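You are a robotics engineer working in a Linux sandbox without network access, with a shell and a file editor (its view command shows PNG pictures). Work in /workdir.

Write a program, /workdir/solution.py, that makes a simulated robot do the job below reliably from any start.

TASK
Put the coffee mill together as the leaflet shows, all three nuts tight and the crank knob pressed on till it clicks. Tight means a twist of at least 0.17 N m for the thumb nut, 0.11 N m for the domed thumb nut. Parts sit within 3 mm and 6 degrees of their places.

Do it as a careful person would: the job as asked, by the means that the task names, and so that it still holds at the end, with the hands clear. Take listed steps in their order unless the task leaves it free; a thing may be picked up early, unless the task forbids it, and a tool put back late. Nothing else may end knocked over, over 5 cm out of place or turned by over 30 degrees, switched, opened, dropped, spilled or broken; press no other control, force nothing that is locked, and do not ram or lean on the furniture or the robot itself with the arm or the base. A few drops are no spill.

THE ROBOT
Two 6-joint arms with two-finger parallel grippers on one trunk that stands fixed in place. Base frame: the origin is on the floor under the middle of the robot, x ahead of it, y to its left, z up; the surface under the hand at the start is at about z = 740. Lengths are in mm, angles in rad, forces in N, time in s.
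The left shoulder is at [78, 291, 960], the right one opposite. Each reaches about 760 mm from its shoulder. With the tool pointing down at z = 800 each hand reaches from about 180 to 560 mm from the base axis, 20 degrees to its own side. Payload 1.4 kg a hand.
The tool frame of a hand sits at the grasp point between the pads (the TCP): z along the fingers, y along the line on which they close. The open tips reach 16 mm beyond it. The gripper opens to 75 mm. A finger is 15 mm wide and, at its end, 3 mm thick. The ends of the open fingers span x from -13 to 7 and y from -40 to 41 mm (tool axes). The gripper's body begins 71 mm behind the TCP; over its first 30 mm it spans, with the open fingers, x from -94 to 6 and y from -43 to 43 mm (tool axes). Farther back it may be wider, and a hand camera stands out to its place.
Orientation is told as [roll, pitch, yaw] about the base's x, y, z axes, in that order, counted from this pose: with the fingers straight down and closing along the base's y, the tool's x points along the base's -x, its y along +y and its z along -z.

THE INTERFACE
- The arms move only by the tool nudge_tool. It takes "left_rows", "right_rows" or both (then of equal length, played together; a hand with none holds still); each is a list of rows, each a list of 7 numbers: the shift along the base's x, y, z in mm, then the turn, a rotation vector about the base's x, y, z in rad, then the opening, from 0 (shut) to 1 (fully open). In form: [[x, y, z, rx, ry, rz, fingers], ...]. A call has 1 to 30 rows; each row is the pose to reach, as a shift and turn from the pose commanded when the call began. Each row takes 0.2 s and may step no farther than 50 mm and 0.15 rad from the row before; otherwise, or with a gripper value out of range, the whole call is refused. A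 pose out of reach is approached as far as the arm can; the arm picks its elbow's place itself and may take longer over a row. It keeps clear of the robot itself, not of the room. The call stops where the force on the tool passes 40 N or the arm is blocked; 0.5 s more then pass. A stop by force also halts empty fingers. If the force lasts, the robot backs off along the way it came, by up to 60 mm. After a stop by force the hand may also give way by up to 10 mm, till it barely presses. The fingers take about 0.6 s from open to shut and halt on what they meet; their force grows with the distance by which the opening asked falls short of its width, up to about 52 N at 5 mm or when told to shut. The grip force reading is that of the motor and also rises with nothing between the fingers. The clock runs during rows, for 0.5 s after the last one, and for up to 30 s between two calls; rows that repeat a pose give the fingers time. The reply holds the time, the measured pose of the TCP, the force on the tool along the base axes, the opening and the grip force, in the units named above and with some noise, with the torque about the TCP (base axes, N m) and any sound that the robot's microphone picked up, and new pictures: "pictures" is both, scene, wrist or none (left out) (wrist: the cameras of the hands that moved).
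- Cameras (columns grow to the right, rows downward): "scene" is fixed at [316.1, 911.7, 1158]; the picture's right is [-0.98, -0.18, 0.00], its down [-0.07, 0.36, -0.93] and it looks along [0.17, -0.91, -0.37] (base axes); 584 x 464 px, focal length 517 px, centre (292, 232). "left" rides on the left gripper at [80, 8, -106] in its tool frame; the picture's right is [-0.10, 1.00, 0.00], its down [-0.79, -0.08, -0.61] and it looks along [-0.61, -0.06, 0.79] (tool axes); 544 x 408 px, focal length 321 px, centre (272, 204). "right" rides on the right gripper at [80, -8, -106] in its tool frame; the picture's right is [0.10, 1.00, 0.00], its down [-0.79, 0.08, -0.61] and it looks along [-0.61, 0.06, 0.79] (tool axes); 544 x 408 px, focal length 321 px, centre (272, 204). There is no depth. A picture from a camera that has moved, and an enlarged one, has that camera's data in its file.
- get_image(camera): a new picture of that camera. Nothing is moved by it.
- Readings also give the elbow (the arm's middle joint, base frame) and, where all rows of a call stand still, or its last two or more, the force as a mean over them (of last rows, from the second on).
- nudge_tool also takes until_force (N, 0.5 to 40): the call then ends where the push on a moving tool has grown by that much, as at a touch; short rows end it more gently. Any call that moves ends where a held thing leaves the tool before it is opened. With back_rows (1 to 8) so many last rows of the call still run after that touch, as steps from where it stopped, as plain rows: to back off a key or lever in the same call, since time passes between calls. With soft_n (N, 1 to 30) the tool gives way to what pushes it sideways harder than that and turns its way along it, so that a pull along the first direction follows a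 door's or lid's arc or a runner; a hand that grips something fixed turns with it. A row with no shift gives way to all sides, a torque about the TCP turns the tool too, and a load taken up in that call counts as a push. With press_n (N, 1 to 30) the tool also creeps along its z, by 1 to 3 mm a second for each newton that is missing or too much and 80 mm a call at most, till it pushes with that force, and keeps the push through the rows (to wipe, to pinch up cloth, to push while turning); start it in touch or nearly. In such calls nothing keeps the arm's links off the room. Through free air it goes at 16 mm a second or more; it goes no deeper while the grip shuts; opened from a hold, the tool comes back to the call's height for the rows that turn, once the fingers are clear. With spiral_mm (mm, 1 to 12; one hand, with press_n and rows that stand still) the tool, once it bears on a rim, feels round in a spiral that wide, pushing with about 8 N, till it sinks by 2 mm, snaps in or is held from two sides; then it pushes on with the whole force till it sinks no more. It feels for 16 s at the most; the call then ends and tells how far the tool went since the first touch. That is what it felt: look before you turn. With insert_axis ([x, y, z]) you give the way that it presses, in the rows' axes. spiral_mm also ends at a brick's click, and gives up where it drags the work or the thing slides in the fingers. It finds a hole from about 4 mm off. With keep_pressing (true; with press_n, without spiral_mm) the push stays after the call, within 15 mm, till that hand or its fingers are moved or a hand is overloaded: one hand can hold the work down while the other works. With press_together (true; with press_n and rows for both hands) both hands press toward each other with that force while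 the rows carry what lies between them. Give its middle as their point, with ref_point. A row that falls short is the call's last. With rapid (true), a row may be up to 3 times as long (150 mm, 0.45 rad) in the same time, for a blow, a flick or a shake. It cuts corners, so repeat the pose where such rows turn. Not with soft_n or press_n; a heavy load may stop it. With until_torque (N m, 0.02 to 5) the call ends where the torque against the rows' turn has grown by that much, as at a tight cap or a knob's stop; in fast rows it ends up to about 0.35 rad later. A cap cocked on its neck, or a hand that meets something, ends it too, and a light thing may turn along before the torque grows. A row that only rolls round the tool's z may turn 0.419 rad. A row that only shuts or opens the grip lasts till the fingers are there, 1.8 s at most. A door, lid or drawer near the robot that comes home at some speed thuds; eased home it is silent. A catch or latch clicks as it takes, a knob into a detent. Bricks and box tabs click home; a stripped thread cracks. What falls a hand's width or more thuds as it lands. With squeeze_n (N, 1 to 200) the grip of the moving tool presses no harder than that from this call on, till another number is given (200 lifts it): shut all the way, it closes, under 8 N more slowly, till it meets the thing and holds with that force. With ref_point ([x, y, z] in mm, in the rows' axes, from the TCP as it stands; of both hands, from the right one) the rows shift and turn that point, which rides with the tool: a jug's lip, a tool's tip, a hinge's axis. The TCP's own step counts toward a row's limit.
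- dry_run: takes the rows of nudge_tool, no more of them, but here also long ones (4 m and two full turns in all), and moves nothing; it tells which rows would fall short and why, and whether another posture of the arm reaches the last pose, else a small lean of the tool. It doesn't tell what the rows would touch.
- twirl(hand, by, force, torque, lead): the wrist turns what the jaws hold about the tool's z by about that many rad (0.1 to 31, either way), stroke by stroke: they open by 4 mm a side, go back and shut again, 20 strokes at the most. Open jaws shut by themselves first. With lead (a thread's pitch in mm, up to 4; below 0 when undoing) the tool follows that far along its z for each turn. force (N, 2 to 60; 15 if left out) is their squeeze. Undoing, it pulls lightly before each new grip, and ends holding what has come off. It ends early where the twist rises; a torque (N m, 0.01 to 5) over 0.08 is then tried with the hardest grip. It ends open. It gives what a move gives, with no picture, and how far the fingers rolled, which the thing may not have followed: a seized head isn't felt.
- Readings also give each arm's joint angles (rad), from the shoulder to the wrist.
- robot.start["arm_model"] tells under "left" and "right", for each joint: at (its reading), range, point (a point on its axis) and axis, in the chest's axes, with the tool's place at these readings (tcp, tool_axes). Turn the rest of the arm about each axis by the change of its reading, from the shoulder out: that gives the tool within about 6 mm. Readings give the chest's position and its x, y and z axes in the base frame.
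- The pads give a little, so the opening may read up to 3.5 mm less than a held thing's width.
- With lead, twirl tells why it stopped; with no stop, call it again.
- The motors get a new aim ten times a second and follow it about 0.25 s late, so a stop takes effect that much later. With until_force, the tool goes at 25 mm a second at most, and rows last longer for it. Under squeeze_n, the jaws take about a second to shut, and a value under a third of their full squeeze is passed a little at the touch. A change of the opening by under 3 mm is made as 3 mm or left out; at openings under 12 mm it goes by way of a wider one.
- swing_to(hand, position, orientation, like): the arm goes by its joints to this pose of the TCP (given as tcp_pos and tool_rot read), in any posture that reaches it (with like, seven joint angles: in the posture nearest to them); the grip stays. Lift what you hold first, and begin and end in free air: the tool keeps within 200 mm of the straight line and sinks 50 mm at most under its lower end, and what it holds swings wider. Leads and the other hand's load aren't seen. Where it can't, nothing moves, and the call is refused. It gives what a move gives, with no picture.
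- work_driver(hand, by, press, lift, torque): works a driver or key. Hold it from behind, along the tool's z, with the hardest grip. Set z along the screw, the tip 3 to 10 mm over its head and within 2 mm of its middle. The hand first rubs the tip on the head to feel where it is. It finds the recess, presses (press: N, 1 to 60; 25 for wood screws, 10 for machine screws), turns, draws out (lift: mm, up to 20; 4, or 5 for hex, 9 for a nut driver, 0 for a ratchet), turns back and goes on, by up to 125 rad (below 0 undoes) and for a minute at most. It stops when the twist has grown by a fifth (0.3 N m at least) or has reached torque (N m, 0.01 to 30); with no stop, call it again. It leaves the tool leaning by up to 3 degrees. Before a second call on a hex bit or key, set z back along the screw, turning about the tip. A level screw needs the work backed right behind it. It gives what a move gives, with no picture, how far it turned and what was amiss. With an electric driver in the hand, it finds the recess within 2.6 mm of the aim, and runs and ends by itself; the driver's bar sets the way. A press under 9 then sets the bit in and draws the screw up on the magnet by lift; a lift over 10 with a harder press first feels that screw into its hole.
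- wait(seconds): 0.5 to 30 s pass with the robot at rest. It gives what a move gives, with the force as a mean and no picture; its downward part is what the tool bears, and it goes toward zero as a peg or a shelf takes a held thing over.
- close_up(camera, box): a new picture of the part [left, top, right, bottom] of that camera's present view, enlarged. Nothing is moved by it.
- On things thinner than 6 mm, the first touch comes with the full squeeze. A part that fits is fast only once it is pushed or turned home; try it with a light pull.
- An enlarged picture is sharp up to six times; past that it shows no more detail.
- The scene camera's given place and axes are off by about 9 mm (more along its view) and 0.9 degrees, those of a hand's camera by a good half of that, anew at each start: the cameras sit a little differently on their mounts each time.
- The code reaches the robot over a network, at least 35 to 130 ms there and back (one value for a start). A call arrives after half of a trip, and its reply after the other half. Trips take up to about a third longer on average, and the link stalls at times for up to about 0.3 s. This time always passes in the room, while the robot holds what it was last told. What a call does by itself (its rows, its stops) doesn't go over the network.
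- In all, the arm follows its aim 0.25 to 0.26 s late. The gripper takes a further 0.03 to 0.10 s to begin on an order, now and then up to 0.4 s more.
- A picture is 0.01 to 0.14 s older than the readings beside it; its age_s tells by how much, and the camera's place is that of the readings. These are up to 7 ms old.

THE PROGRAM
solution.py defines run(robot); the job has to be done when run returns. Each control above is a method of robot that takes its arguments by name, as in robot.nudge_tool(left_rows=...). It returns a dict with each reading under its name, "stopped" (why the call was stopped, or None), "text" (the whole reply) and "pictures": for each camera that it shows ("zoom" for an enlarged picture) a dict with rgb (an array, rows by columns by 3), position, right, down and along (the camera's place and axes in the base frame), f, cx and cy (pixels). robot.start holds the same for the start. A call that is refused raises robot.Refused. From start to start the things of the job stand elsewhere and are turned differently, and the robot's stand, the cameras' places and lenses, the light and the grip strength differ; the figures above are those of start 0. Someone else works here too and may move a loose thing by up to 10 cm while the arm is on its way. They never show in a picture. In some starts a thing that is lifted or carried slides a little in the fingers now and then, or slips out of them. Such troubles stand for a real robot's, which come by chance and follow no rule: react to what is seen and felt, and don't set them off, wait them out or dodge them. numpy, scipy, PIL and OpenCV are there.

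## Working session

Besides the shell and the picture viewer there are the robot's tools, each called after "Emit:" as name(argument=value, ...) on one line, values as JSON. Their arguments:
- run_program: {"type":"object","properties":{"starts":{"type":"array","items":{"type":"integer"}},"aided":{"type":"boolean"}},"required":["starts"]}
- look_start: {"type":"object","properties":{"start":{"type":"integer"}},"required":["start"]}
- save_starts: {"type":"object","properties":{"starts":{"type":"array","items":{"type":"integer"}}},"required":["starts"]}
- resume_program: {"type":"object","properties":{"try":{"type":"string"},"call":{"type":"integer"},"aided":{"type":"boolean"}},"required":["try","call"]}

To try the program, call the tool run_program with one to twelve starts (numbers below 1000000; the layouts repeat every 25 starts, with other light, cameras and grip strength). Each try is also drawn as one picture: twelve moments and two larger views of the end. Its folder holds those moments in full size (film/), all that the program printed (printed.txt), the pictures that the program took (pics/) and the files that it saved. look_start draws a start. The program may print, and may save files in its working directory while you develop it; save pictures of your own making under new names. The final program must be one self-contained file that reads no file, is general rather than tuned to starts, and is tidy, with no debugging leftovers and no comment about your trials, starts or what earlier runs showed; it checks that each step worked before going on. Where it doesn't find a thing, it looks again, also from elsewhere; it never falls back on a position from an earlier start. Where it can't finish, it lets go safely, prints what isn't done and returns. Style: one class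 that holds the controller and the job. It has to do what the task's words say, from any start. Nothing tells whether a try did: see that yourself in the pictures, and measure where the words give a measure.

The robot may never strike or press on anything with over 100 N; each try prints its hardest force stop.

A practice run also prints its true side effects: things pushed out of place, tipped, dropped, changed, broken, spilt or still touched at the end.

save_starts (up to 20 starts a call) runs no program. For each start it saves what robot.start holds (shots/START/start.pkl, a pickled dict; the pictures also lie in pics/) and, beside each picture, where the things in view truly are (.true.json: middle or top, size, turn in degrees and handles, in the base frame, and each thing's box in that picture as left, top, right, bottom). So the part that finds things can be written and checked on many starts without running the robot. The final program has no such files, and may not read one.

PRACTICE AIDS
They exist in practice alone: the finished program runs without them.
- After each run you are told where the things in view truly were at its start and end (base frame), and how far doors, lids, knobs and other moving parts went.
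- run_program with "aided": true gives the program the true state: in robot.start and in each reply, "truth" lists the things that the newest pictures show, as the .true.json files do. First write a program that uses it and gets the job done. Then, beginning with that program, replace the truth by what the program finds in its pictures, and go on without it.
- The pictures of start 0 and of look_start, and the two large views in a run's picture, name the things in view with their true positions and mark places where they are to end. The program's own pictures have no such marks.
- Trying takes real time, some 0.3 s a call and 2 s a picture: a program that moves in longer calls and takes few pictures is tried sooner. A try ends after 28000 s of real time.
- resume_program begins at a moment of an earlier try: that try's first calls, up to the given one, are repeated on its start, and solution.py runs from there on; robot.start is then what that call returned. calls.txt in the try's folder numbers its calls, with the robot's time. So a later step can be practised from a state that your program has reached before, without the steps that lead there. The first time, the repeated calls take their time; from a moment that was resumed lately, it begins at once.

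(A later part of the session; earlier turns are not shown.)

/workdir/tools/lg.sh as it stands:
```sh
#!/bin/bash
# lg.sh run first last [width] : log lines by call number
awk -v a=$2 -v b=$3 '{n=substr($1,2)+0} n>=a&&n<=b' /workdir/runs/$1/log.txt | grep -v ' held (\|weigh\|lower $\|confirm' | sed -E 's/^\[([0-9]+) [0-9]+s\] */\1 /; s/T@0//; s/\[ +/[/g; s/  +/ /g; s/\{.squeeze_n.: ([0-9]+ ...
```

Emit:
run_program(starts=[108,109,110,111,112,113,114,115,116,117,118,119], aided=true)

```text
start 108: the program ran to its end; ended at 1856 s after 908 calls; force stops 0; side effects: none; picture: runs/046_start108/film.png
truly, at the start (base frame, mm): coffee mill case middle [479.0, 80.0, 794.0], turned -94.0 degrees; mill drawer middle [318.0, 94.0, 763.0], turned -144.0 degrees; grinding ring middle [416.0, -49.0, 752.0], turned -160.0 degrees; spindle middle [610.0, -76.0, 813.0], turned -78.0 degrees; hopper middle [563.0, 370.0, 760.0], turned 52.0 degrees; hopper lid middle [400.0, 300.0, 751.0], turned -177.0 degrees; setting wheel middle [306.0, -74.0, 744.0], turned 10.0 degrees; crank middle [296.0, 301.0, 750.0], turned -101.0 degrees; washer middle [559.0, -86.0, 774.0], turned -78.0 degrees; thumb nut middle [559.0, 193.0, 752.0], turned -34.0 degrees; thumb nut middle [633.0, 14.0, 752.0], turned 1.0 degrees; domed thumb nut middle [515.0, -151.0, 751.0], turned 15.0 degrees; crank knob middle [336.0, 206.0, 757.0], turned 160.0 degrees; bamboo peg middle [365.0, -205.0, 790.0], turned -90.0 degrees; bamboo peg middle [407.0, -205.0, 790.0], turned -90.0 degrees; bamboo peg middle [365.0, -249.0, 790.0], turned -90.0 degrees
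truly, at the end (base frame, mm): coffee mill case middle [362.0, 122.0, 794.0], turned -110.0 degrees; mill drawer middle [332.0, 133.0, 773.0], turned -110.0 degrees; hopper middle [361.0, 121.0, 850.0], turned 70.0 degrees; hopper lid middle [362.0, 121.0, 875.0], turned 168.0 degrees; bush middle [361.0, 121.0, 891.0], turned 33.0 degrees; setting wheel middle [361.0, 120.0, 900.0], turned 32.0 degrees; crank middle [346.0, 81.0, 911.0], turned -110.0 degrees; washer middle [360.0, 120.0, 916.0], turned 151.0 degrees; thumb nut middle [331.0, 188.0, 846.0], turned 79.0 degrees; domed thumb nut middle [361.0, 120.0, 929.0], turned -57.0 degrees; crank knob middle [331.0, 39.0, 920.0], turned 152.0 degrees; bamboo rail middle [315.0, -455.0, 751.0], turned -90.0 degrees; bamboo rail middle [373.0, -455.0, 751.0], turned -90.0 degrees; bamboo peg middle [365.0, -249.0, 790.0], turned -90.0 degrees; bamboo peg middle [407.0, -249.0, 790.0], turned -90.0 degrees; bamboo peg middle [365.0, -205.0, 790.0], turned -90.0 degrees
spindle: the spindle does not go on
dome: stopped in row 1 (right hand): the held thing left the tool; the commanded pose is now the measured one
dome: the left hand cannot reach its goal
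The coffee mill is put together.

start 109: the program ran to its end; ended at 1949 s after 1006 calls; force stops 0; side effects: none; picture: runs/046_start109/film.png
truly, at the start (base frame, mm): coffee mill case middle [480.0, 124.0, 794.0], turned -91.0 degrees; mill drawer middle [336.0, 137.0, 763.0], turned 3.0 degrees; grinding ring middle [390.0, 2.0, 752.0], turned -173.0 degrees; spindle middle [615.0, -96.0, 813.0], turned -68.0 degrees; hopper middle [579.0, 279.0, 760.0], turned 2.0 degrees; hopper lid middle [366.0, 281.0, 751.0], turned -109.0 degrees; bush middle [321.0, -75.0, 745.0], turned 145.0 degrees; setting wheel middle [395.0, -88.0, 744.0], turned -99.0 degrees; crank middle [461.0, 365.0, 750.0], turned 95.0 degrees; washer middle [567.0, -115.0, 774.0], turned -68.0 degrees; thumb nut middle [484.0, -127.0, 752.0], turned -135.0 degrees; thumb nut middle [620.0, -30.0, 752.0], turned -36.0 degrees; domed thumb nut middle [618.0, 21.0, 751.0], turned -75.0 degrees; crank knob middle [331.0, -144.0, 757.0], turned 97.0 degrees; bamboo peg middle [365.0, -205.0, 790.0], turned -90.0 degrees; bamboo peg middle [365.0, -249.0, 790.0], turned -90.0 degrees
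truly, at the end (base frame, mm): coffee mill case middle [373.0, 113.0, 794.0], turned -93.0 degrees; mill drawer middle [341.0, 114.0, 773.0], turned -93.0 degrees; hopper middle [372.0, 113.0, 850.0], turned -93.0 degrees; hopper lid middle [373.0, 112.0, 875.0], turned -141.0 degrees; crank knob middle [369.0, 25.0, 919.0], turned 154.0 degrees; bamboo rail middle [315.0, -455.0, 751.0], turned -90.0 degrees; bamboo rail middle [373.0, -455.0, 751.0], turned -90.0 degrees; bamboo peg middle [365.0, -249.0, 790.0], turned -90.0 degrees; bamboo peg middle [407.0, -249.0, 790.0], turned -90.0 degrees; bamboo peg middle [365.0, -205.0, 790.0], turned -90.0 degrees; bamboo peg middle [449.0, -249.0, 790.0], turned -90.0 degrees; bamboo peg middle [407.0, -205.0, 790.0], turned -90.0 degrees; bamboo peg middle [449.0, -205.0, 790.0], turned -90.0 degrees; bamboo peg middle [491.0, -249.0, 790.0], turned -90.0 degrees; drainer base middle [525.0, -455.0, 753.0], turned -90.0 degrees; peg block middle [470.0, -227.0, 752.0], turned -90.0 degrees
spindle: the spindle does not go on
spindle: the spindle does not go on
second nut: something has been moved
The coffee mill is put together.

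start 110: the program ran to its end; ended at 1700 s after 848 calls; force stops 0; side effects: none; picture: runs/046_start110/film.png
truly, at the start (base frame, mm): coffee mill case middle [491.0, 124.0, 794.0], turned -91.0 degrees; mill drawer middle [362.0, 89.0, 763.0], turned 177.0 degrees; grinding ring middle [614.0, 131.0, 752.0], turned 173.0 degrees; spindle middle [487.0, -54.0, 813.0], turned -88.0 degrees; hopper middle [584.0, 277.0, 760.0], turned -88.0 degrees; hopper lid middle [378.0, 323.0, 751.0], turned 6.0 degrees; bush middle [449.0, -116.0, 745.0], turned 105.0 degrees; setting wheel middle [555.0, -86.0, 744.0], turned -132.0 degrees; crank middle [274.0, 318.0, 750.0], turned 75.0 degrees; washer middle [435.0, -56.0, 774.0], turned -88.0 degrees; thumb nut middle [358.0, -128.0, 752.0], turned 101.0 degrees; thumb nut middle [559.0, -22.0, 752.0], turned 136.0 degrees; domed thumb nut middle [364.0, -74.0, 751.0], turned 25.0 degrees; crank knob middle [293.0, -160.0, 757.0], turned 27.0 degrees; bamboo peg middle [365.0, -205.0, 790.0], turned -90.0 degrees; bamboo peg middle [365.0, -249.0, 790.0], turned -90.0 degrees
truly, at the end (base frame, mm): coffee mill case middle [349.0, 144.0, 794.0], turned -117.0 degrees; mill drawer middle [320.0, 158.0, 773.0], turned -117.0 degrees; hopper middle [348.0, 144.0, 850.0], turned -117.0 degrees; hopper lid middle [348.0, 143.0, 875.0], turned -25.0 degrees; bush middle [348.0, 143.0, 891.0], turned 147.0 degrees; setting wheel middle [348.0, 142.0, 900.0], turned -92.0 degrees; crank middle [329.0, 104.0, 911.0], turned -116.0 degrees; washer middle [347.0, 141.0, 916.0], turned 109.0 degrees; thumb nut middle [372.0, 74.0, 846.0], turned 79.0 degrees; thumb nut middle [326.0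, 214.0, 846.0], turned -125.0 degrees; domed thumb nut middle [347.0, 141.0, 929.0], turned 48.0 degrees; crank knob middle [310.0, 64.0, 920.0], turned 57.0 degrees; bamboo rail middle [315.0, -455.0, 751.0], turned -90.0 degrees; bamboo rail middle [373.0, -455.0, 751.0], turned -90.0 degrees; bamboo peg middle [365.0, -249.0, 790.0], turned -90.0 degrees; bamboo peg middle [407.0, -249.0, 790.0], turned -90.0 degrees
crank: the left arm fell short
dome: stopped in row 1 (right hand): the held thing left the tool; the commanded pose is now the measured one
dome: the left hand cannot reach its goal
The coffee mill is put together.

start 111: the program ran to its end; ended at 1597 s after 815 calls; force stops 0; side effects: none; picture: runs/046_start111/film.png
truly, at the start (base frame, mm): coffee mill case middle [429.0, 78.0, 794.0], turned -91.0 degrees; mill drawer middle [263.0, 79.0, 763.0], turned -1.0 degrees; grinding ring middle [322.0, -50.0, 752.0], turned -121.0 degrees; spindle middle [491.0, -157.0, 813.0], turned -70.0 degrees; hopper middle [521.0, 248.0, 760.0], turned 73.0 degrees; hopper lid middle [364.0, 225.0, 751.0], turned -142.0 degrees; setting wheel middle [371.0, -189.0, 744.0], turned 132.0 degrees; crank middle [253.0, 250.0, 750.0], turned -72.0 degrees; washer middle [443.0, -175.0, 774.0], turned -70.0 degrees; thumb nut middle [524.0, -42.0, 752.0], turned 131.0 degrees; thumb nut middle [256.0, -38.0, 752.0], turned -168.0 degrees; domed thumb nut middle [552.0, 91.0, 751.0], turned 29.0 degrees; crank knob middle [577.0, -96.0, 757.0], turned 59.0 degrees; bamboo peg middle [315.0, -255.0, 790.0], turned -90.0 degrees; bamboo peg middle [357.0, -255.0, 790.0], turned -90.0 degrees; bamboo peg middle [315.0, -299.0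, 790.0], turned -90.0 degrees
truly, at the end (base frame, mm): coffee mill case middle [343.0, 114.0, 794.0], turned -118.0 degrees; hopper middle [343.0, 114.0, 850.0], turned 62.0 degrees; hopper lid middle [343.0, 113.0, 875.0], turned -157.0 degrees; bush middle [343.0, 113.0, 891.0], turned -37.0 degrees; setting wheel middle [343.0, 113.0, 900.0], turned -179.0 degrees; crank middle [323.0, 76.0, 911.0], turned -119.0 degrees; washer middle [342.0, 112.0, 916.0], turned 136.0 degrees; thumb nut middle [365.0, 43.0, 846.0], turned -172.0 degrees; domed thumb nut middle [343.0, 112.0, 929.0], turned 43.0 degrees; crank knob middle [301.0, 37.0, 920.0], turned 31.0 degrees; bamboo peg middle [315.0, -299.0, 790.0], turned -90.0 degrees; bamboo rail middle [265.0, -505.0, 751.0], turned -90.0 degrees; bamboo peg middle [357.0, -299.0, 790.0], turned -90.0 degrees; bamboo rail middle [323.0, -505.0, 751.0], turned -90.0 degrees; bamboo peg middle [315.0, -255.0, 790.0], turned -90.0 degrees; bamboo peg middle [399.0, -299.0, 790.0], turned -90.0 degrees
dome: stopped in row 1 (right hand): the held thing left the tool; the commanded pose is now the measured one
dome: the left hand cannot reach its goal
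dome: stopped in row 1 (right hand): the held thing left the tool; the commanded pose is now the measured one
The coffee mill is put together.

start 112: the program ran to its end; ended at 1408 s after 728 calls; force stops 0; side effects: none; picture: runs/046_start112/film.png
truly, at the start (base frame, mm): coffee mill case middle [368.0, 153.0, 794.0], turned -92.0 degrees; mill drawer middle [215.0, 182.0, 763.0], turned -20.0 degrees; grinding ring middle [497.0, 40.0, 752.0], turned 4.0 degrees; spindle middle [523.0, -52.0, 813.0], turned -96.0 degrees; hopper middle [463.0, 310.0, 760.0], turned -93.0 degrees; hopper lid middle [313.0, 361.0, 751.0], turned 85.0 degrees; bush middle [411.0, -48.0, 745.0], turned -63.0 degrees; setting wheel middle [242.0, -16.0, 744.0], turned 65.0 degrees; crank middle [210.0, 349.0, 750.0], turned 133.0 degrees; washer middle [472.0, -47.0, 774.0], turned -96.0 degrees; thumb nut middle [326.0, -104.0, 752.0], turned -32.0 degrees; thumb nut middle [484.0, 94.0, 752.0], turned 14.0 degrees; domed thumb nut middle [520.0, 195.0, 751.0], turned -66.0 degrees; crank knob middle [396.0, 8.0, 757.0], turned -94.0 degrees; bamboo peg middle [265.0, -155.0, 790.0], turned -90.0 degrees; bamboo peg middle [307.0, -155.0, 790.0], turned -90.0 degrees
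truly, at the end (base frame, mm): coffee mill case middle [373.0, 139.0, 794.0], turned -101.0 degrees; mill drawer middle [342.0, 145.0, 773.0], turned -101.0 degrees; hopper middle [373.0, 139.0, 850.0], turned -101.0 degrees; hopper lid middle [373.0, 139.0, 875.0], turned 51.0 degrees; bush middle [373.0, 138.0, 891.0], turned -70.0 degrees; setting wheel middle [373.0, 138.0, 900.0], turned 116.0 degrees; crank middle [366.0, 97.0, 911.0], turned -100.0 degrees; washer middle [374.0, 137.0, 916.0], turned 155.0 degrees; thumb nut middle [415.0, 79.0, 846.0], turned -112.0 degrees; thumb nut middle [332.0, 200.0, 846.0], turned 90.0 degrees; domed thumb nut middle [373.0, 137.0, 929.0], turned -13.0 degrees; crank knob middle [358.0, 53.0, 920.0], turned -90.0 degrees; bamboo rail middle [273.0, -405.0, 751.0], turned -90.0 degrees; bamboo rail middle [215.0, -405.0, 751.0], turned -90.0 degrees; drainer base middle [425.0, -405.0, 753.0], turned -90.0 degrees; bamboo peg middle [265.0, -199.0, 790.0], turned -90.0 degrees
The coffee mill is put together.

start 113: the program ran to its end; ended at 1728 s after 850 calls; force stops 0; side effects: none; picture: runs/046_start113/film.png
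truly, at the start (base frame, mm): coffee mill case middle [395.0, 188.0, 794.0], turned -5.0 degrees; mill drawer middle [219.0, 123.0, 763.0], turned 31.0 degrees; grinding ring middle [439.0, 34.0, 752.0], turned 56.0 degrees; spindle middle [505.0, -137.0, 813.0], turned -96.0 degrees; hopper middle [472.0, 382.0, 760.0], turned -4.0 degrees; hopper lid middle [290.0, 334.0, 751.0], turned -3.0 degrees; bush middle [269.0, -48.0, 745.0], turned 103.0 degrees; setting wheel middle [380.0, -105.0, 744.0], turned -116.0 degrees; crank middle [200.0, 371.0, 750.0], turned -82.0 degrees; washer middle [453.0, -132.0, 774.0], turned -96.0 degrees; thumb nut middle [288.0, -4.0, 752.0], turned -45.0 degrees; thumb nut middle [377.0, 29.0, 752.0], turned -87.0 degrees; domed thumb nut middle [434.0, -34.0, 751.0], turned 60.0 degrees; crank knob middle [207.0, -144.0, 757.0], turned -101.0 degrees; bamboo peg middle [307.0, -205.0, 790.0], turned -90.0 degrees; bamboo peg middle [265.0, -205.0, 790.0], turned -90.0 degrees
truly, at the end (base frame, mm): coffee mill case middle [363.0, 166.0, 794.0], turned -118.0 degrees; mill drawer middle [335.0, 182.0, 773.0], turned -118.0 degrees; spindle middle [363.0, 167.0, 865.0], turned -27.0 degrees; hopper middle [363.0, 167.0, 850.0], turned -118.0 degrees; hopper lid middle [364.0, 167.0, 875.0], turned -74.0 degrees; bush middle [363.0, 167.0, 891.0], turned 157.0 degrees; setting wheel middle [363.0, 166.0, 900.0], turned -104.0 degrees; crank middle [230.0, -28.0, 750.0], turned -10.0 degrees; washer middle [453.0, -132.0, 774.0], turned -96.0 degrees; thumb nut middle [342.0, 237.0, 846.0], turned -43.0 degrees; domed thumb nut middle [434.0, -34.0, 751.0], turned 60.0 degrees; crank knob middle [207.0, -144.0, 757.0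], turned -101.0 degrees; bamboo rail middle [215.0, -455.0, 751.0], turned -90.0 degrees; bamboo rail middle [273.0, -455.0, 751.0], turned -90.0 degrees; bamboo peg middle [265.0, -249.0, 790.0], turned -90.0 degrees; bamboo peg middle [307.0, -249.0, 790.0], turned -90.0 degrees
drawer: neither hand can take the drawer to its seat
drawer: the drawer is not where it was
drawer: the drawer does not go into the case
drawer: the case is not where it was
crank: the crank does not show
crank: the crank does not show
crank: the crank does not show
crank: the crank does not show
crank: the crank does not show
crank: the crank does not show
crank: the crank does not show
crank: the crank does not show
crank: the crank does not show
crank: the crank does not show
crank: the crank does not show
crank: the crank does not show
Giving up: the crank could not be dealt with.
Not done: crank, washer, dome, knob.

start 114: the program ran to its end; ended at 1673 s after 894 calls; force stops 0; side effects: none; picture: runs/046_start114/film.png
truly, at the start (base frame, mm): coffee mill case middle [423.0, 63.0, 794.0], turned -89.0 degrees; mill drawer middle [265.0, 35.0, 763.0], turned -173.0 degrees; grinding ring middle [320.0, -153.0, 752.0], turned -42.0 degrees; spindle middle [584.0, -134.0, 813.0], turned -87.0 degrees; hopper middle [515.0, 312.0, 760.0], turned 111.0 degrees; hopper lid middle [355.0, 221.0, 751.0], turned -71.0 degrees; bush middle [264.0, -75.0, 745.0], turned -175.0 degrees; setting wheel middle [544.0, 27.0, 744.0], turned 0.0 degrees; crank middle [242.0, 180.0, 750.0], turned -102.0 degrees; washer middle [532.0, -137.0, 774.0], turned -87.0 degrees; thumb nut middle [407.0, -196.0, 752.0], turned -57.0 degrees; thumb nut middle [587.0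, 188.0, 752.0], turned -77.0 degrees; domed thumb nut middle [633.0, -231.0, 751.0], turned -29.0 degrees; crank knob middle [414.0, -102.0, 757.0], turned 27.0 degrees; bamboo peg middle [315.0, -255.0, 790.0], turned -90.0 degrees; bamboo peg middle [357.0, -255.0, 790.0], turned -90.0 degrees
truly, at the end (base frame, mm): coffee mill case middle [339.0, 43.0, 794.0], turned -126.0 degrees; hopper middle [338.0, 43.0, 850.0], turned 54.0 degrees; hopper lid middle [339.0, 44.0, 875.0], turned -81.0 degrees; bush middle [339.0, 44.0, 891.0], turned -121.0 degrees; setting wheel middle [339.0, 44.0, 900.0], turned 0.0 degrees; crank middle [315.0, 9.0, 912.0], turned -125.0 degrees; thumb nut middle [351.0, -29.0, 846.0], turned -96.0 degrees; domed thumb nut middle [339.0, 43.0, 929.0], turned 44.0 degrees; crank knob middle [290.0, -27.0, 921.0], turned -10.0 degrees; bamboo rail middle [265.0, -505.0, 751.0], turned -90.0 degrees; bamboo peg middle [315.0, -299.0, 790.0], turned -90.0 degrees; bamboo rail middle [323.0, -505.0, 751.0], turned -90.0 degrees; bamboo peg middle [357.0, -299.0, 790.0], turned -90.0 degrees; bamboo peg middle [315.0, -255.0, 790.0], turned -90.0 degrees; bamboo peg middle [399.0, -299.0, 790.0], turned -90.0 degrees; bamboo peg middle [357.0, -255.0, 790.0], turned -90.0 degrees
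crank: no clear way for the left hand
crank: no clear way for the left hand
The coffee mill is put together.

start 115: the program ran to its end; ended at 381 s after 179 calls; force stops 0; side effects: none; picture: runs/046_start115/film.png
truly, at the start (base frame, mm): coffee mill case middle [403.0, 215.0, 794.0], turned -95.0 degrees; mill drawer middle [371.0, 46.0, 763.0], turned 80.0 degrees; grinding ring middle [530.0, 189.0, 752.0], turned 108.0 degrees; spindle middle [540.0, -4.0, 813.0], turned -69.0 degrees; hopper middle [543.0, 479.0, 760.0], turned -166.0 degrees; hopper lid middle [304.0, 375.0, 751.0], turned -161.0 degrees; bush middle [563.0, 85.0, 745.0], turned 85.0 degrees; setting wheel middle [254.0, 221.0, 744.0], turned -103.0 degrees; crank middle [233.0, 494.0, 750.0], turned 94.0 degrees; washer middle [492.0, -23.0, 774.0], turned -69.0 degrees; thumb nut middle [572.0, 265.0, 752.0], turned 134.0 degrees; thumb nut middle [287.0, 130.0, 752.0], turned 139.0 degrees; domed thumb nut middle [227.0, 63.0, 751.0], turned -16.0 degrees; crank knob middle [478.0, 75.0, 757.0], turned -169.0 degrees; bamboo peg middle [315.0, -105.0, 790.0], turned -90.0 degrees; bamboo peg middle [357.0, -105.0, 790.0], turned -90.0 degrees
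truly, at the end (base frame, mm): coffee mill case middle [365.0, 119.0, 794.0], turned -103.0 degrees; mill drawer middle [334.0, 125.0, 773.0], turned -103.0 degrees; grinding ring middle [365.0, 118.0, 830.0], turned 111.0 degrees; spindle middle [599.0, -52.0, 749.0], turned -114.0 degrees; hopper middle [543.0, 479.0, 760.0], turned -166.0 degrees; hopper lid middle [304.0, 375.0, 751.0], turned -161.0 degrees; bush middle [563.0, 85.0, 745.0], turned 85.0 degrees; setting wheel middle [418.0, 356.0, 744.0], turned -12.0 degrees; crank middle [233.0, 494.0, 750.0], turned 94.0 degrees; washer middle [492.0, -23.0, 774.0], turned -69.0 degrees; thumb nut middle [572.0, 265.0, 752.0], turned 134.0 degrees; thumb nut middle [248.0, 199.0, 752.0], turned 152.0 degrees; domed thumb nut middle [227.0, 63.0, 751.0], turned -16.0 degrees; crank knob middle [478.0, 75.0, 757.0], turned -169.0 degrees; bamboo rail middle [265.0, -355.0, 751.0], turned -90.0 degrees; bamboo rail middle [323.0, -355.0, 751.0], turned -90.0 degrees
spindle: the spindle does not show in the hand as it should
spindle: the spindle is not where it was
r=super().find(t,views); s.log('find',t.name,'/'.join(f'{x*100:.0f}' for x in sorted([x[0] for x in r],reverse=True)[:3]),'LOST' if t.lost else '',ps(t.pose),s.tr(t.name)); return r
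  File "solution.py", line 1437, in find
    for score, pose in vote(views, top.kind, others, z=TABLE + height):
                       ~~~~^^^^^^^^^^^^^^^^^^^^^^^^^^^^^^^^^^^^^^^^^^^
  File "solution.py", line 764, in vote
    shape, levels, (colour, sectors, _) = SHAPES[kind], top_pattern(kind), LOOKS[kind]
                                                                           ~~~~~^^^^^^
KeyError: 'spindle'

start 116: the program ran to its end; ended at 1770 s after 922 calls; force stops 1, the hardest at 40 N; side effects: none; picture: runs/046_start116/film.png
truly, at the start (base frame, mm): coffee mill case middle [491.0, 34.0, 794.0], turned 111.0 degrees; mill drawer middle [244.0, 48.0, 763.0], turned -7.0 degrees; grinding ring middle [330.0, 81.0, 752.0], turned 108.0 degrees; spindle middle [517.0, -126.0, 813.0], turned -100.0 degrees; hopper middle [519.0, 295.0, 760.0], turned -49.0 degrees; hopper lid middle [342.0, 240.0, 751.0], turned -114.0 degrees; bush middle [336.0, 136.0, 745.0], turned 176.0 degrees; setting wheel middle [459.0, -203.0, 744.0], turned -93.0 degrees; crank middle [246.0, 207.0, 750.0], turned -71.0 degrees; washer middle [466.0, -116.0, 774.0], turned -100.0 degrees; thumb nut middle [586.0, -96.0, 752.0], turned 7.0 degrees; thumb nut middle [571.0, -184.0, 752.0], turned -110.0 degrees; domed thumb nut middle [321.0, -2.0, 751.0], turned -81.0 degrees; crank knob middle [340.0, -148.0, 757.0], turned 97.0 degrees; bamboo peg middle [315.0, -255.0, 790.0], turned -90.0 degrees; bamboo peg middle [357.0, -255.0, 790.0], turned -90.0 degrees
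truly, at the end (base frame, mm): crank knob middle [370.0, 3.0, 919.0], turned 152.0 degrees; bamboo rail middle [265.0, -505.0, 751.0], turned -90.0 degrees; bamboo peg middle [315.0, -299.0, 790.0], turned -90.0 degrees; bamboo rail middle [323.0, -505.0, 751.0], turned -90.0 degrees; bamboo peg middle [357.0, -299.0, 790.0], turned -90.0 degrees; bamboo peg middle [315.0, -255.0, 790.0], turned -90.0 degrees; bamboo peg middle [399.0, -299.0, 790.0], turned -90.0 degrees; bamboo peg middle [357.0, -255.0, 790.0], turned -90.0 degrees; bamboo peg middle [399.0, -255.0, 790.0], turned -90.0 degrees; bamboo peg middle [441.0, -299.0, 790.0], turned -90.0 degrees; bamboo peg middle [441.0, -255.0, 790.0], turned -90.0 degrees; peg block middle [420.0, -277.0, 752.0], turned -90.0 degrees; bamboo peg middle [483.0, -299.0, 790.0], turned -90.0 degrees; drainer base middle [475.0, -505.0, 753.0], turned -90.0 degrees; bamboo peg middle [483.0, -255.0, 790.0], turned -90.0 degrees; large tile piece middle [317.0, 685.0, 745.0], turned 61.0 degrees
case: stopped in row 1 (left hand): the force on the tool passed its limit at 40 N (the readings are from after the stop); the commanded pose is now the measured one
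The coffee mill is put together.

start 117: the program ran to its end; ended at 1586 s after 786 calls; force stops 0; side effects: none; picture: runs/046_start117/film.png
truly, at the start (base frame, mm): coffee mill case middle [446.0, 88.0, 794.0], turned 5.0 degrees; mill drawer middle [290.0, 0.0, 763.0], turned 24.0 degrees; grinding ring middle [522.0, -149.0, 752.0], turned -98.0 degrees; spindle middle [517.0, -51.0, 813.0], turned -85.0 degrees; hopper middle [509.0, 284.0, 760.0], turned -69.0 degrees; hopper lid middle [358.0, 290.0, 751.0], turned 117.0 degrees; bush middle [274.0, 157.0, 745.0], turned 30.0 degrees; setting wheel middle [568.0, 50.0, 744.0], turned 102.0 degrees; crank middle [250.0, 261.0, 750.0], turned -94.0 degrees; washer middle [465.0, -55.0, 774.0], turned -85.0 degrees; thumb nut middle [582.0, -59.0, 752.0], turned 29.0 degrees; thumb nut middle [387.0, -39.0, 752.0], turned 117.0 degrees; domed thumb nut middle [376.0, -169.0, 751.0], turned -71.0 degrees; crank knob middle [447.0, -150.0, 757.0], turned 30.0 degrees; bamboo rail middle [265.0, -505.0, 751.0], turned -90.0 degrees; bamboo rail middle [323.0, -505.0, 751.0], turned -90.0 degrees
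truly, at the end (base frame, mm): coffee mill case middle [355.0, 107.0, 794.0], turned -118.0 degrees; mill drawer middle [327.0, 123.0, 773.0], turned -118.0 degrees; hopper middle [354.0, 108.0, 850.0], turned -118.0 degrees; hopper lid middle [355.0, 107.0, 875.0], turned 88.0 degrees; bush middle [355.0, 106.0, 891.0], turned -45.0 degrees; setting wheel middle [355.0, 106.0, 900.0], turned 76.0 degrees; crank middle [335.0, 69.0, 911.0], turned -118.0 degrees; washer middle [354.0, 105.0, 916.0], turned -108.0 degrees; thumb nut middle [334.0, 178.0, 846.0], turned -6.0 degrees; domed thumb nut middle [355.0, 105.0, 929.0], turned -44.0 degrees; crank knob middle [314.0, 30.0, 920.0], turned 48.0 degrees; bamboo rail middle [265.0, -505.0, 751.0], turned -90.0 degrees; bamboo peg middle [315.0, -299.0, 790.0], turned -90.0 degrees; bamboo rail middle [323.0, -505.0, 751.0], turned -90.0 degrees; bamboo peg middle [357.0, -299.0, 790.0], turned -90.0 degrees; bamboo peg middle [315.0, -255.0, 790.0], turned -90.0 degrees
dome: stopped in row 1 (right hand): the held thing left the tool; the commanded pose is now the measured one
dome: the left hand cannot reach its goal
The coffee mill is put together.

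start 118: the program ran to its end; ended at 1567 s after 810 calls; force stops 0; side effects: none; picture: runs/046_start118/film.png
truly, at the start (base frame, mm): coffee mill case middle [503.0, 21.0, 794.0], turned 166.0 degrees; mill drawer middle [314.0, 4.0, 763.0], turned -7.0 degrees; grinding ring middle [413.0, -118.0, 752.0], turned -114.0 degrees; spindle middle [517.0, -219.0, 813.0], turned -83.0 degrees; hopper middle [551.0, 200.0, 760.0], turned -91.0 degrees; hopper lid middle [348.0, 188.0, 751.0], turned 63.0 degrees; bush middle [530.0, -136.0, 745.0], turned -99.0 degrees; setting wheel middle [347.0, -242.0, 744.0], turned -39.0 degrees; crank middle [438.0, 210.0, 750.0], turned -89.0 degrees; washer middle [465.0, -226.0, 774.0], turned -83.0 degrees; thumb nut middle [352.0, -104.0, 752.0], turned -103.0 degrees; thumb nut middle [338.0, -167.0, 752.0], turned -173.0 degrees; domed thumb nut middle [598.0, -127.0, 751.0], turned 59.0 degrees; crank knob middle [278.0, -243.0, 757.0], turned -118.0 degrees; bamboo peg middle [365.0, -305.0, 790.0], turned -90.0 degrees; bamboo peg middle [407.0, -305.0, 790.0], turned -90.0 degrees
truly, at the end (base frame, mm): coffee mill case middle [336.0, 72.0, 794.0], turned -126.0 degrees; mill drawer middle [310.0, 91.0, 773.0], turned -126.0 degrees; hopper middle [334.0, 72.0, 850.0], turned -126.0 degrees; hopper lid middle [335.0, 72.0, 875.0], turned 42.0 degrees; bush middle [335.0, 72.0, 891.0], turned -108.0 degrees; setting wheel middle [335.0, 72.0, 900.0], turned 22.0 degrees; crank middle [311.0, 37.0, 912.0], turned -124.0 degrees; washer middle [334.0, 71.0, 916.0], turned -156.0 degrees; thumb nut middle [324.0, 145.0, 846.0], turned -132.0 degrees; thumb nut middle [347.0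, 0.0, 846.0], turned -140.0 degrees; domed thumb nut middle [335.0, 72.0, 929.0], turned 117.0 degrees; crank knob middle [286.0, 1.0, 921.0], turned 178.0 degrees; bamboo peg middle [365.0, -349.0, 790.0], turned -90.0 degrees; bamboo peg middle [365.0, -305.0, 790.0], turned -90.0 degrees; bamboo peg middle [407.0, -349.0, 790.0], turned -90.0 degrees; bamboo rail middle [315.0, -555.0, 751.0], turned -90.0 degrees
washer: the right arm fell short
dome: stopped in row 8 (right hand): the held thing left the tool; the commanded pose is now the measured one
The coffee mill is put together.

start 119: the program ran to its end; ended at 1699 s after 825 calls; force stops 0; side effects: none; picture: runs/046_start119/film.png
truly, at the start (base frame, mm): coffee mill case middle [490.0, 95.0, 794.0], turned 168.0 degrees; mill drawer middle [286.0, 106.0, 763.0], turned 86.0 degrees; grinding ring middle [311.0, 13.0, 752.0], turned 105.0 degrees; spindle middle [541.0, -128.0, 813.0], turned -99.0 degrees; hopper middle [491.0, 263.0, 760.0], turned 1.0 degrees; hopper lid middle [308.0, 233.0, 751.0], turned -91.0 degrees; bush middle [409.0, -29.0, 745.0], turned -48.0 degrees; setting wheel middle [334.0, -138.0, 744.0], turned 159.0 degrees; crank middle [276.0, 315.0, 750.0], turned 10.0 degrees; washer middle [489.0, -120.0, 774.0], turned -99.0 degrees; thumb nut middle [550.0, -44.0, 752.0], turned 36.0 degrees; thumb nut middle [454.0, -61.0, 752.0], turned -30.0 degrees; domed thumb nut middle [451.0, -200.0, 751.0], turned 124.0 degrees; crank knob middle [253.0, -276.0, 757.0], turned -20.0 degrees; bamboo peg middle [315.0, -255.0, 790.0], turned -90.0 degrees; bamboo peg middle [357.0, -255.0, 790.0], turned -90.0 degrees
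truly, at the end (base frame, mm): coffee mill case middle [339.0, 110.0, 794.0], turned -117.0 degrees; mill drawer middle [310.0, 124.0, 773.0], turned -116.0 degrees; hopper middle [339.0, 111.0, 850.0], turned 63.0 degrees; setting wheel middle [339.0, 110.0, 900.0], turned -158.0 degrees; crank middle [320.0, 72.0, 912.0], turned -117.0 degrees; thumb nut middle [316.0, 180.0, 846.0], turned 59.0 degrees; domed thumb nut middle [339.0, 109.0, 929.0], turned -101.0 degrees; crank knob middle [300.0, 32.0, 921.0], turned 28.0 degrees; bamboo peg middle [315.0, -299.0, 790.0], turned -90.0 degrees; bamboo rail middle [265.0, -505.0, 751.0], turned -90.0 degrees; bamboo rail middle [323.0, -505.0, 751.0], turned -90.0 degrees; bamboo peg middle [357.0, -299.0, 790.0], turned -90.0 degrees; bamboo peg middle [315.0, -255.0, 790.0], turned -90.0 degrees; bamboo peg middle [399.0, -299.0, 790.0], turned -90.0 degrees; bamboo peg middle [357.0, -255.0, 790.0], turned -90.0 degrees; bamboo peg middle [399.0, -255.0, 790.0], turned -90.0 degrees
dome: stopped in row 1 (right hand): the held thing left the tool; the commanded pose is now the measured one
dome: the left hand cannot reach its goal
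dome: stopped in row 1 (right hand): the held thing left the tool; the commanded pose is now the measured one
dome: the left hand cannot reach its goal
dome: stopped in row 1 (right hand): the held thing left the tool; the commanded pose is now the measured one
The coffee mill is put together.
```

```bash
cd /workdir
for s in 108 109 110 111 112 113 114 115 116 117 118 119; do awk -v s=$s 'BEGIN{printf "%s ", s} /=====/{if(name)printf "%s:%s ", substr(name,1,4), r; name=$4; r=""} /slide_on -> False/{r=r "s"} /lower -> False/{r=r "l"} /lower -> True/{r=r "+"} /caught -> True/{r=r "C"} /SETBACK/{r=r "!"} /relay /{r=r "R"} END{printf "%s:%s\n", name, r}' runs/046_start$s/log.txt; done; for s in 108 109 110 111 112 114 116 117 118 119; do tail -1 runs/046_start$s/log.txt | grep -o '\(spindle\|wheel\|crank\|knob\|washer\|dome\|case\)T@[0-9]*([^)]*)' | sed -E 's/T@[0-9]+//; s/\([-0-9]+,[-0-9]+,/(/' | tr '\n' ' '; echo; done
```

```text
108 draw: case:R ring:+ spin:llllll!ll+ hopp:+ firs:+ seco:R+ lid:+ bush:+ whee:+ cran:+ wash:+ dome:R+! knob:+
109 draw: case: ring:+ spin:llllll!llllll!lll+ hopp:l+ firs:+ seco:R!+ lid:+ bush:+ whee:+ cran:+ wash:+ dome:R+ knob:+
110 draw: case: ring:R+ spin:+ hopp:+ firs:s+ seco:R+ lid:+ bush:+ whee:l+ cran:!l+ wash:+ dome:+! knob:+
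111 draw: case:R ring:+ spin:l+ hopp:+ firs:+ seco:sss+ lid:+ bush:+ whee:+ cran:+ wash:+ dome:+!! knob:+
112 draw:R case: ring:+ spin:l+ hopp:+ firs:+ seco:+ lid:+ bush:+ whee:+ cran:+ wash:+ dome:+ knob:+
113 draw:R!!!R! case: ring:+ spin:+ hopp:ll+ firs:+ seco:+ lid:+ bush:+ whee:+ crank:Rlllll+!!!!!!!!!!!!
114 draw: case: ring:+ spin:+ hopp:+ firs:+ seco:+ lid:+ bush:+ whee:+ cran:!!lll+ wash:+ dome:+ knob:+
115 draw:R case:R ring:+ spindle:!
116 draw:R case:RRR! ring:+ spin:+ hopp:s+ firs:s+ seco:s+ lid:+ bush:+ whee:R+ cran:+ wash:+ dome:+ knob:+
117 draw:R case: ring:+ spin:l+ hopp:+ firs:+ seco:+ lid:+ bush:+ whee:+ cran:+ wash:+ dome:sss+! knob:+
118 draw:R case: ring:+ spin:+ hopp:s+ firs:+ seco:+ lid:+ bush:+ whee:+ cran:+ wash:+! dome:+! knob:+
119 draw:R case:RR ring:+ spin:+ hopp:+ firs:+ seco:+ lid:+ bush:+ whee:+ cran:+ wash:+ dome:+!!! knob:+
case(740 y-110 t0) spindle(800 y-20 t1) wheel(894 y32 t5) crank(896 y-110 t5) washer(914 y151 t4) dome(917 y-57 t1) knob(902 y152 t5) 
case(740 y-93 t0) spindle(800 y-2 t1) wheel(894 y-83 t6) crank(895 y-92 t6) washer(914 y-168 t3) dome(918 y-77 t1) knob(900 y154 t6) 
case(740 y-117 t0) spindle(800 y-29 t2) wheel(894 y-92 t5) crank(896 y-116 t5) washer(913 y109 t5) dome(917 y48 t2) knob(902 y57 t5) 
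case(740 y-118 t0) spindle(800 y-32 t1) wheel(894 y-179 t5) crank(897 y-119 t5) washer(914 y136 t3) dome(918 y43 t1) knob(902 y31 t5) 
case(740 y-101 t0) spindle(800 y-103 t1) wheel(894 y116 t5) crank(896 y-100 t5) washer(914 y155 t3) dome(918 y-13 t1) knob(902 y-90 t5) 
case(740 y-126 t0) spindle(800 y-38 t0) wheel(894 y0 t4) crank(898 y-125 t4) washer(914 y99 t3) dome(918 y44 t0) knob(903 y-10 t4) 
case(740 y-94 t0) spindle(800 y-95 t2) wheel(894 y-148 t5) crank(895 y-93 t5) washer(914 y-16 t4) dome(917 y-52 t2) knob(900 y152 t5) 
case(740 y-118 t0) spindle(800 y-31 t1) wheel(894 y76 t5) crank(896 y-118 t5) washer(914 y-108 t4) dome(917 y-44 t1) knob(902 y48 t5) 
case(740 y-126 t0) spindle(800 y-31 t1) wheel(894 y22 t4) crank(898 y-124 t4) washer(914 y-156 t3) dome(918 y117 t1) knob(903 y178 t4) 
case(740 y-117 t0) spindle(800 y-27 t1) wheel(894 y-158 t4) crank(897 y-117 t4) washer(914 y152 t3) dome(918 y-101 t1) knob(902 y28 t4) 
```

```bash
cd /workdir; grep -h -B7 -A12 'SETBACK dome stopped' runs/046_start111/log.txt | grep -v 'see . case\|see . spindle' | cut -c1-210 | head -50
```

```text
[626 1156s]   scan r crank ('(346.2,109.9,905.2 y-120.6 t-5.1,-6.4)', array([ -1.2,   0. , 105.2])) T@0(322,77,892 y-119 t8)
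[629 1168s]  free_arc -> [-151.2   83.7]
[635 1188s]  stroke Tz 0.07 op 22.8 (345,111,943 y-150 p0)
[636 1190s]  !! nudge_tool stopped in row 1 (right hand): the held thing left the tool; the commanded pose is now the measured one ['stopped in row 1 (right hand): the held thing left the tool; the commanded po
[636 1190s] SETBACK dome stopped in row 1 (right hand): the held thing left the tool; the commanded pose is now the measured one < finish_part tighten grip grip send
[646 1209s] see l dome 0.95/373 d [-0.9 -0.1  0.1  0.   0.1 -0. ] (343.5,110.9,924.9 y-120.2 t0.2,0.2) T@0(343,114,923 y171 t0)
[646 1209s] confirm 
[649 1209s]   see l dome 0.97/373 d [-1.  -0.   0.   0.   0.1 -0. ] (343.5,111.0,924.8 y-120.2 t0.2,0.2) T@0(343,114,923 y171 t0)
[649 1209s]  rise -> 0.1
[649 1209s] tighten 
[649 1209s]  take_crank 
--
[711 1368s]  stroke Tz 0.25 op 22.8 (347,110,935 y67 p0)
[712 1370s]  stroke Tz 0.25 op 22.8 (347,111,935 y65 p1)
[713 1371s]  stroke Tz 0.23 op 22.8 (347,110,936 y63 p0)
[714 1372s]  stroke Tz 0.25 op 22.8 (347,111,935 y61 p0)
[715 1374s]  stroke Tz 0.27 op 22.8 (348,110,935 y59 p0)
[716 1375s]  stroke Tz 0.34 op 22.8 (347,111,935 y57 p0)
[718 1377s]  !! nudge_tool stopped in row 1 (right hand): the held thing left the tool; the commanded pose is now the measured one ['stopped in row 1 (right hand): the held thing left the tool; the commanded po
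[718 1377s] SETBACK dome stopped in row 1 (right hand): the held thing left the tool; the commanded pose is now the measured one < finish_part tighten follow follow drive send
[727 1396s] see l dome 0.93/367 d [-0.9  1.  -4.8  0.3 -0.2  0. ] (343.8,112.3,920.6 y-118.9 t0.3,-0.3) T@0(344,113,918 y37 t0)
[727 1396s] confirm 
[730 1396s]   see l dome 0.92/367 d [-0.8  0.7 -4.7  0.3 -0.3 -0. ] (344.0,112.3,920.5 y-118.8 t0.2,-0.2) T@0(344,113,918 y37 t0)
[731 1396s]   scan l dome ('(344.3,112.1,919.9 y-120.2 t-0.2,-0.5)', array([ -0.3,  -0.6, 118.7])) T@0(344,113,918 y37 t0)
[731 1396s]  rise -> -5.6
[731 1396s] tighten 
[731 1396s]  take_crank 
```

```bash
cd /workdir; f(){ n=$(grep "===== $2" runs/046_start$1/log.txt | head -1 | sed -E 's/^\[([0-9]+).*/\1/'); tools/lg.sh 046_start$1 $((n+1)) $((n+$3)) ${4:-150}; }; f 109 spindle 50; echo; f 108 spindle 36; echo; f 115 spindle 40
```

```text
118 see r spindle 0.71/303 (613.9,-95.9,750.6 y-69.6 t0.0,0.6) (615,-95,748 y-68 t1)
121 grip r 200 9.1 (609,-97,832 y5 p35)
124 see r spindle* 0.74/195 (613.0,-97.0,791.5 y-70.6 t4.9,0.7) (614,-100,787 y-70 t1)
127 see r spindle* 0.76/191 (374.4,132.3,869.0 y-6.0 t0.5,1.4) (375,127,866 y-5 t3)
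128 see r case 0.89/349 (381.0,135.7,742.3 y-94.5 t-0.3,-1.1) (382,132,740 y-95 t0)
[0.4 -2.5 44.8][-0.1 -1.6 36.6][0.1 -1.2 28.4][0.9 -0.4 21.1][0.5 -0.5 14.4][0.3 -0.6 8.6][0.3 -0.6 6.6][1.2 -0.4 7.5][1.6 -0.4 7.1]137 lower -> False
139 see r spindle* 0.77/215 (380.7,133.0,865.7 y-5.9 t-0.2,-2.0) (380,124,860 y-3 t6)
140 see r case 0.92/352 (381.3,134.8,743.0 y-94.5 t-0.3,-1.3) (382,130,740 y-94 t0)
[-1.8 -1.4 46.9][-0.9 -0.6 37.6][-0.7 -0.6 28.8][-1.2 -0.5 20.5][-1.3 -0.3 11.9][-1.4 -0.6 4.5][-1.4 -0.7 3.2][0.3 -0.3 4.5][0.4 -0.9 4.3]149 lower -> False
151 see r spindle* 0.78/198 (381.0,132.8,865.0 y-5.9 t-0.3,-1.3) (380,125,860 y-1 t5)
152 see r case 0.89/349 (379.6,132.9,743.0 y-94.1 t-0.1,-1.4) (380,128,740 y-94 t0)
[1.3 -0.7 46.4][0.3 -1.2 37.8][0.4 -0.9 28.7][0.3 -0.2 20.9][-0.6 -0.5 11.7][-0.7 -0.4 5.1][-0.6 -0.4 3.2][0.4 0.3 4.5][0.8 -0.4 4.1]161 lower -> False
163 see r spindle* 0.81/199 (379.1,131.6,865.0 y-5.1 t-0.2,-1.1) (379,123,860 y1 t5)
164 see r case 0.86/350 (377.7,131.6,743.5 y-93.8 t-0.0,-1.5) (379,126,740 y-94 t0)

136 see r spindle 0.73/314 (599.3,-79.8,750.7 y-78.4 t-0.2,-0.2) (610,-76,748 y-78 t0)
139 grip r 200 9.0 (595,-81,830 y11 p35)
142 see r spindle* 0.71/203 (600.2,-78.7,793.7 y-78.5 t4.8,1.1) (609,-75,789 y-78 t0)
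145 see r spindle* 0.70/220 (352.1,133.5,868.6 y-21.3 t0.0,1.5) (360,137,862 y-18 t5)
146 see r case 0.86/545 (360.4,134.7,744.1 y-111.2 t-0.7,-0.9) (368,134,740 y-110 t0)
[1.4 -3.7 44.1][1.5 -3.4 35. ][0.9 -3.4 25.7][1.5 0.5 20.3][0.9 -0.4 15.6][-0.1 -0.9 8.6][-0.2 -0.6 3.9][0.8 0.2 5.2][0.6 -0.3 4.5][0.3 -0.5 3. ][1.3 -0.4 4.1][1.5 -0.6 4.2]158 lower -> False
160 see r spindle* 0.75/201 (358.2,131.2,866.8 y-21.2 t-0.7,-1.0) (365,127,862 y-19 t6)
161 see r case 0.92/449 (358.4,132.6,743.3 y-110.8 t-0.7,-1.4) (367,132,740 y-110 t0)
[-0.2 -4.8 41.7][1.3 -1.8 33.4][1.4 -1.5 25.5][1.4 0.8 19.4][1.1 0.9 15.8][2. 0.1 13.6][0.8 -0.1 6.5]
153 see l spindle 0.70/327 (539.7,0.1,750.0 y-68.3 t0.0,0.2) (540,-4,748 y-69 t0)
156 grip l 200 9.0 (536,2,829 y-23 p25)
159 see l spindle* 0.40/191 (543.7,-3.4,801.9 y-68.3 t3.1,-1.8) (539,-3,779 y-70 t0)
159 SETBACK spindle the spindle does not show in the hand as it should < finish_part fit fetch pick sight_held sight_held
160 grip l 200 9.0 (539,0,879 y-23 p25)
160 set_down (539.7,0.1,750.0 y-68.3 t0.0,0.0)
162 see l spindle* 0.40/250 (538.7,-4.0,788.6 y-68.5 t0.3,-0.0) (533,0,766 y-70 t2)
164 let_go (554,-8,860 y-23 p31)
168 see l spindle 0.26/272 (544.8,2.0,752.0 y-69.0 t0.4,0.5) (599,-52,729 y-114 t96)
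168 search ['spindle']
178 CRASH Traceback (most recent call last):
178 END cpu 174
179 case(365,119,740 y-103 t0) drawerT@0(334,125,750 y-103 t0) ringT@0(365,118,818 y111 t0) spindleT@0(599,-52,729 y-114 t96) hopperT@0(543,479,740 y-
```

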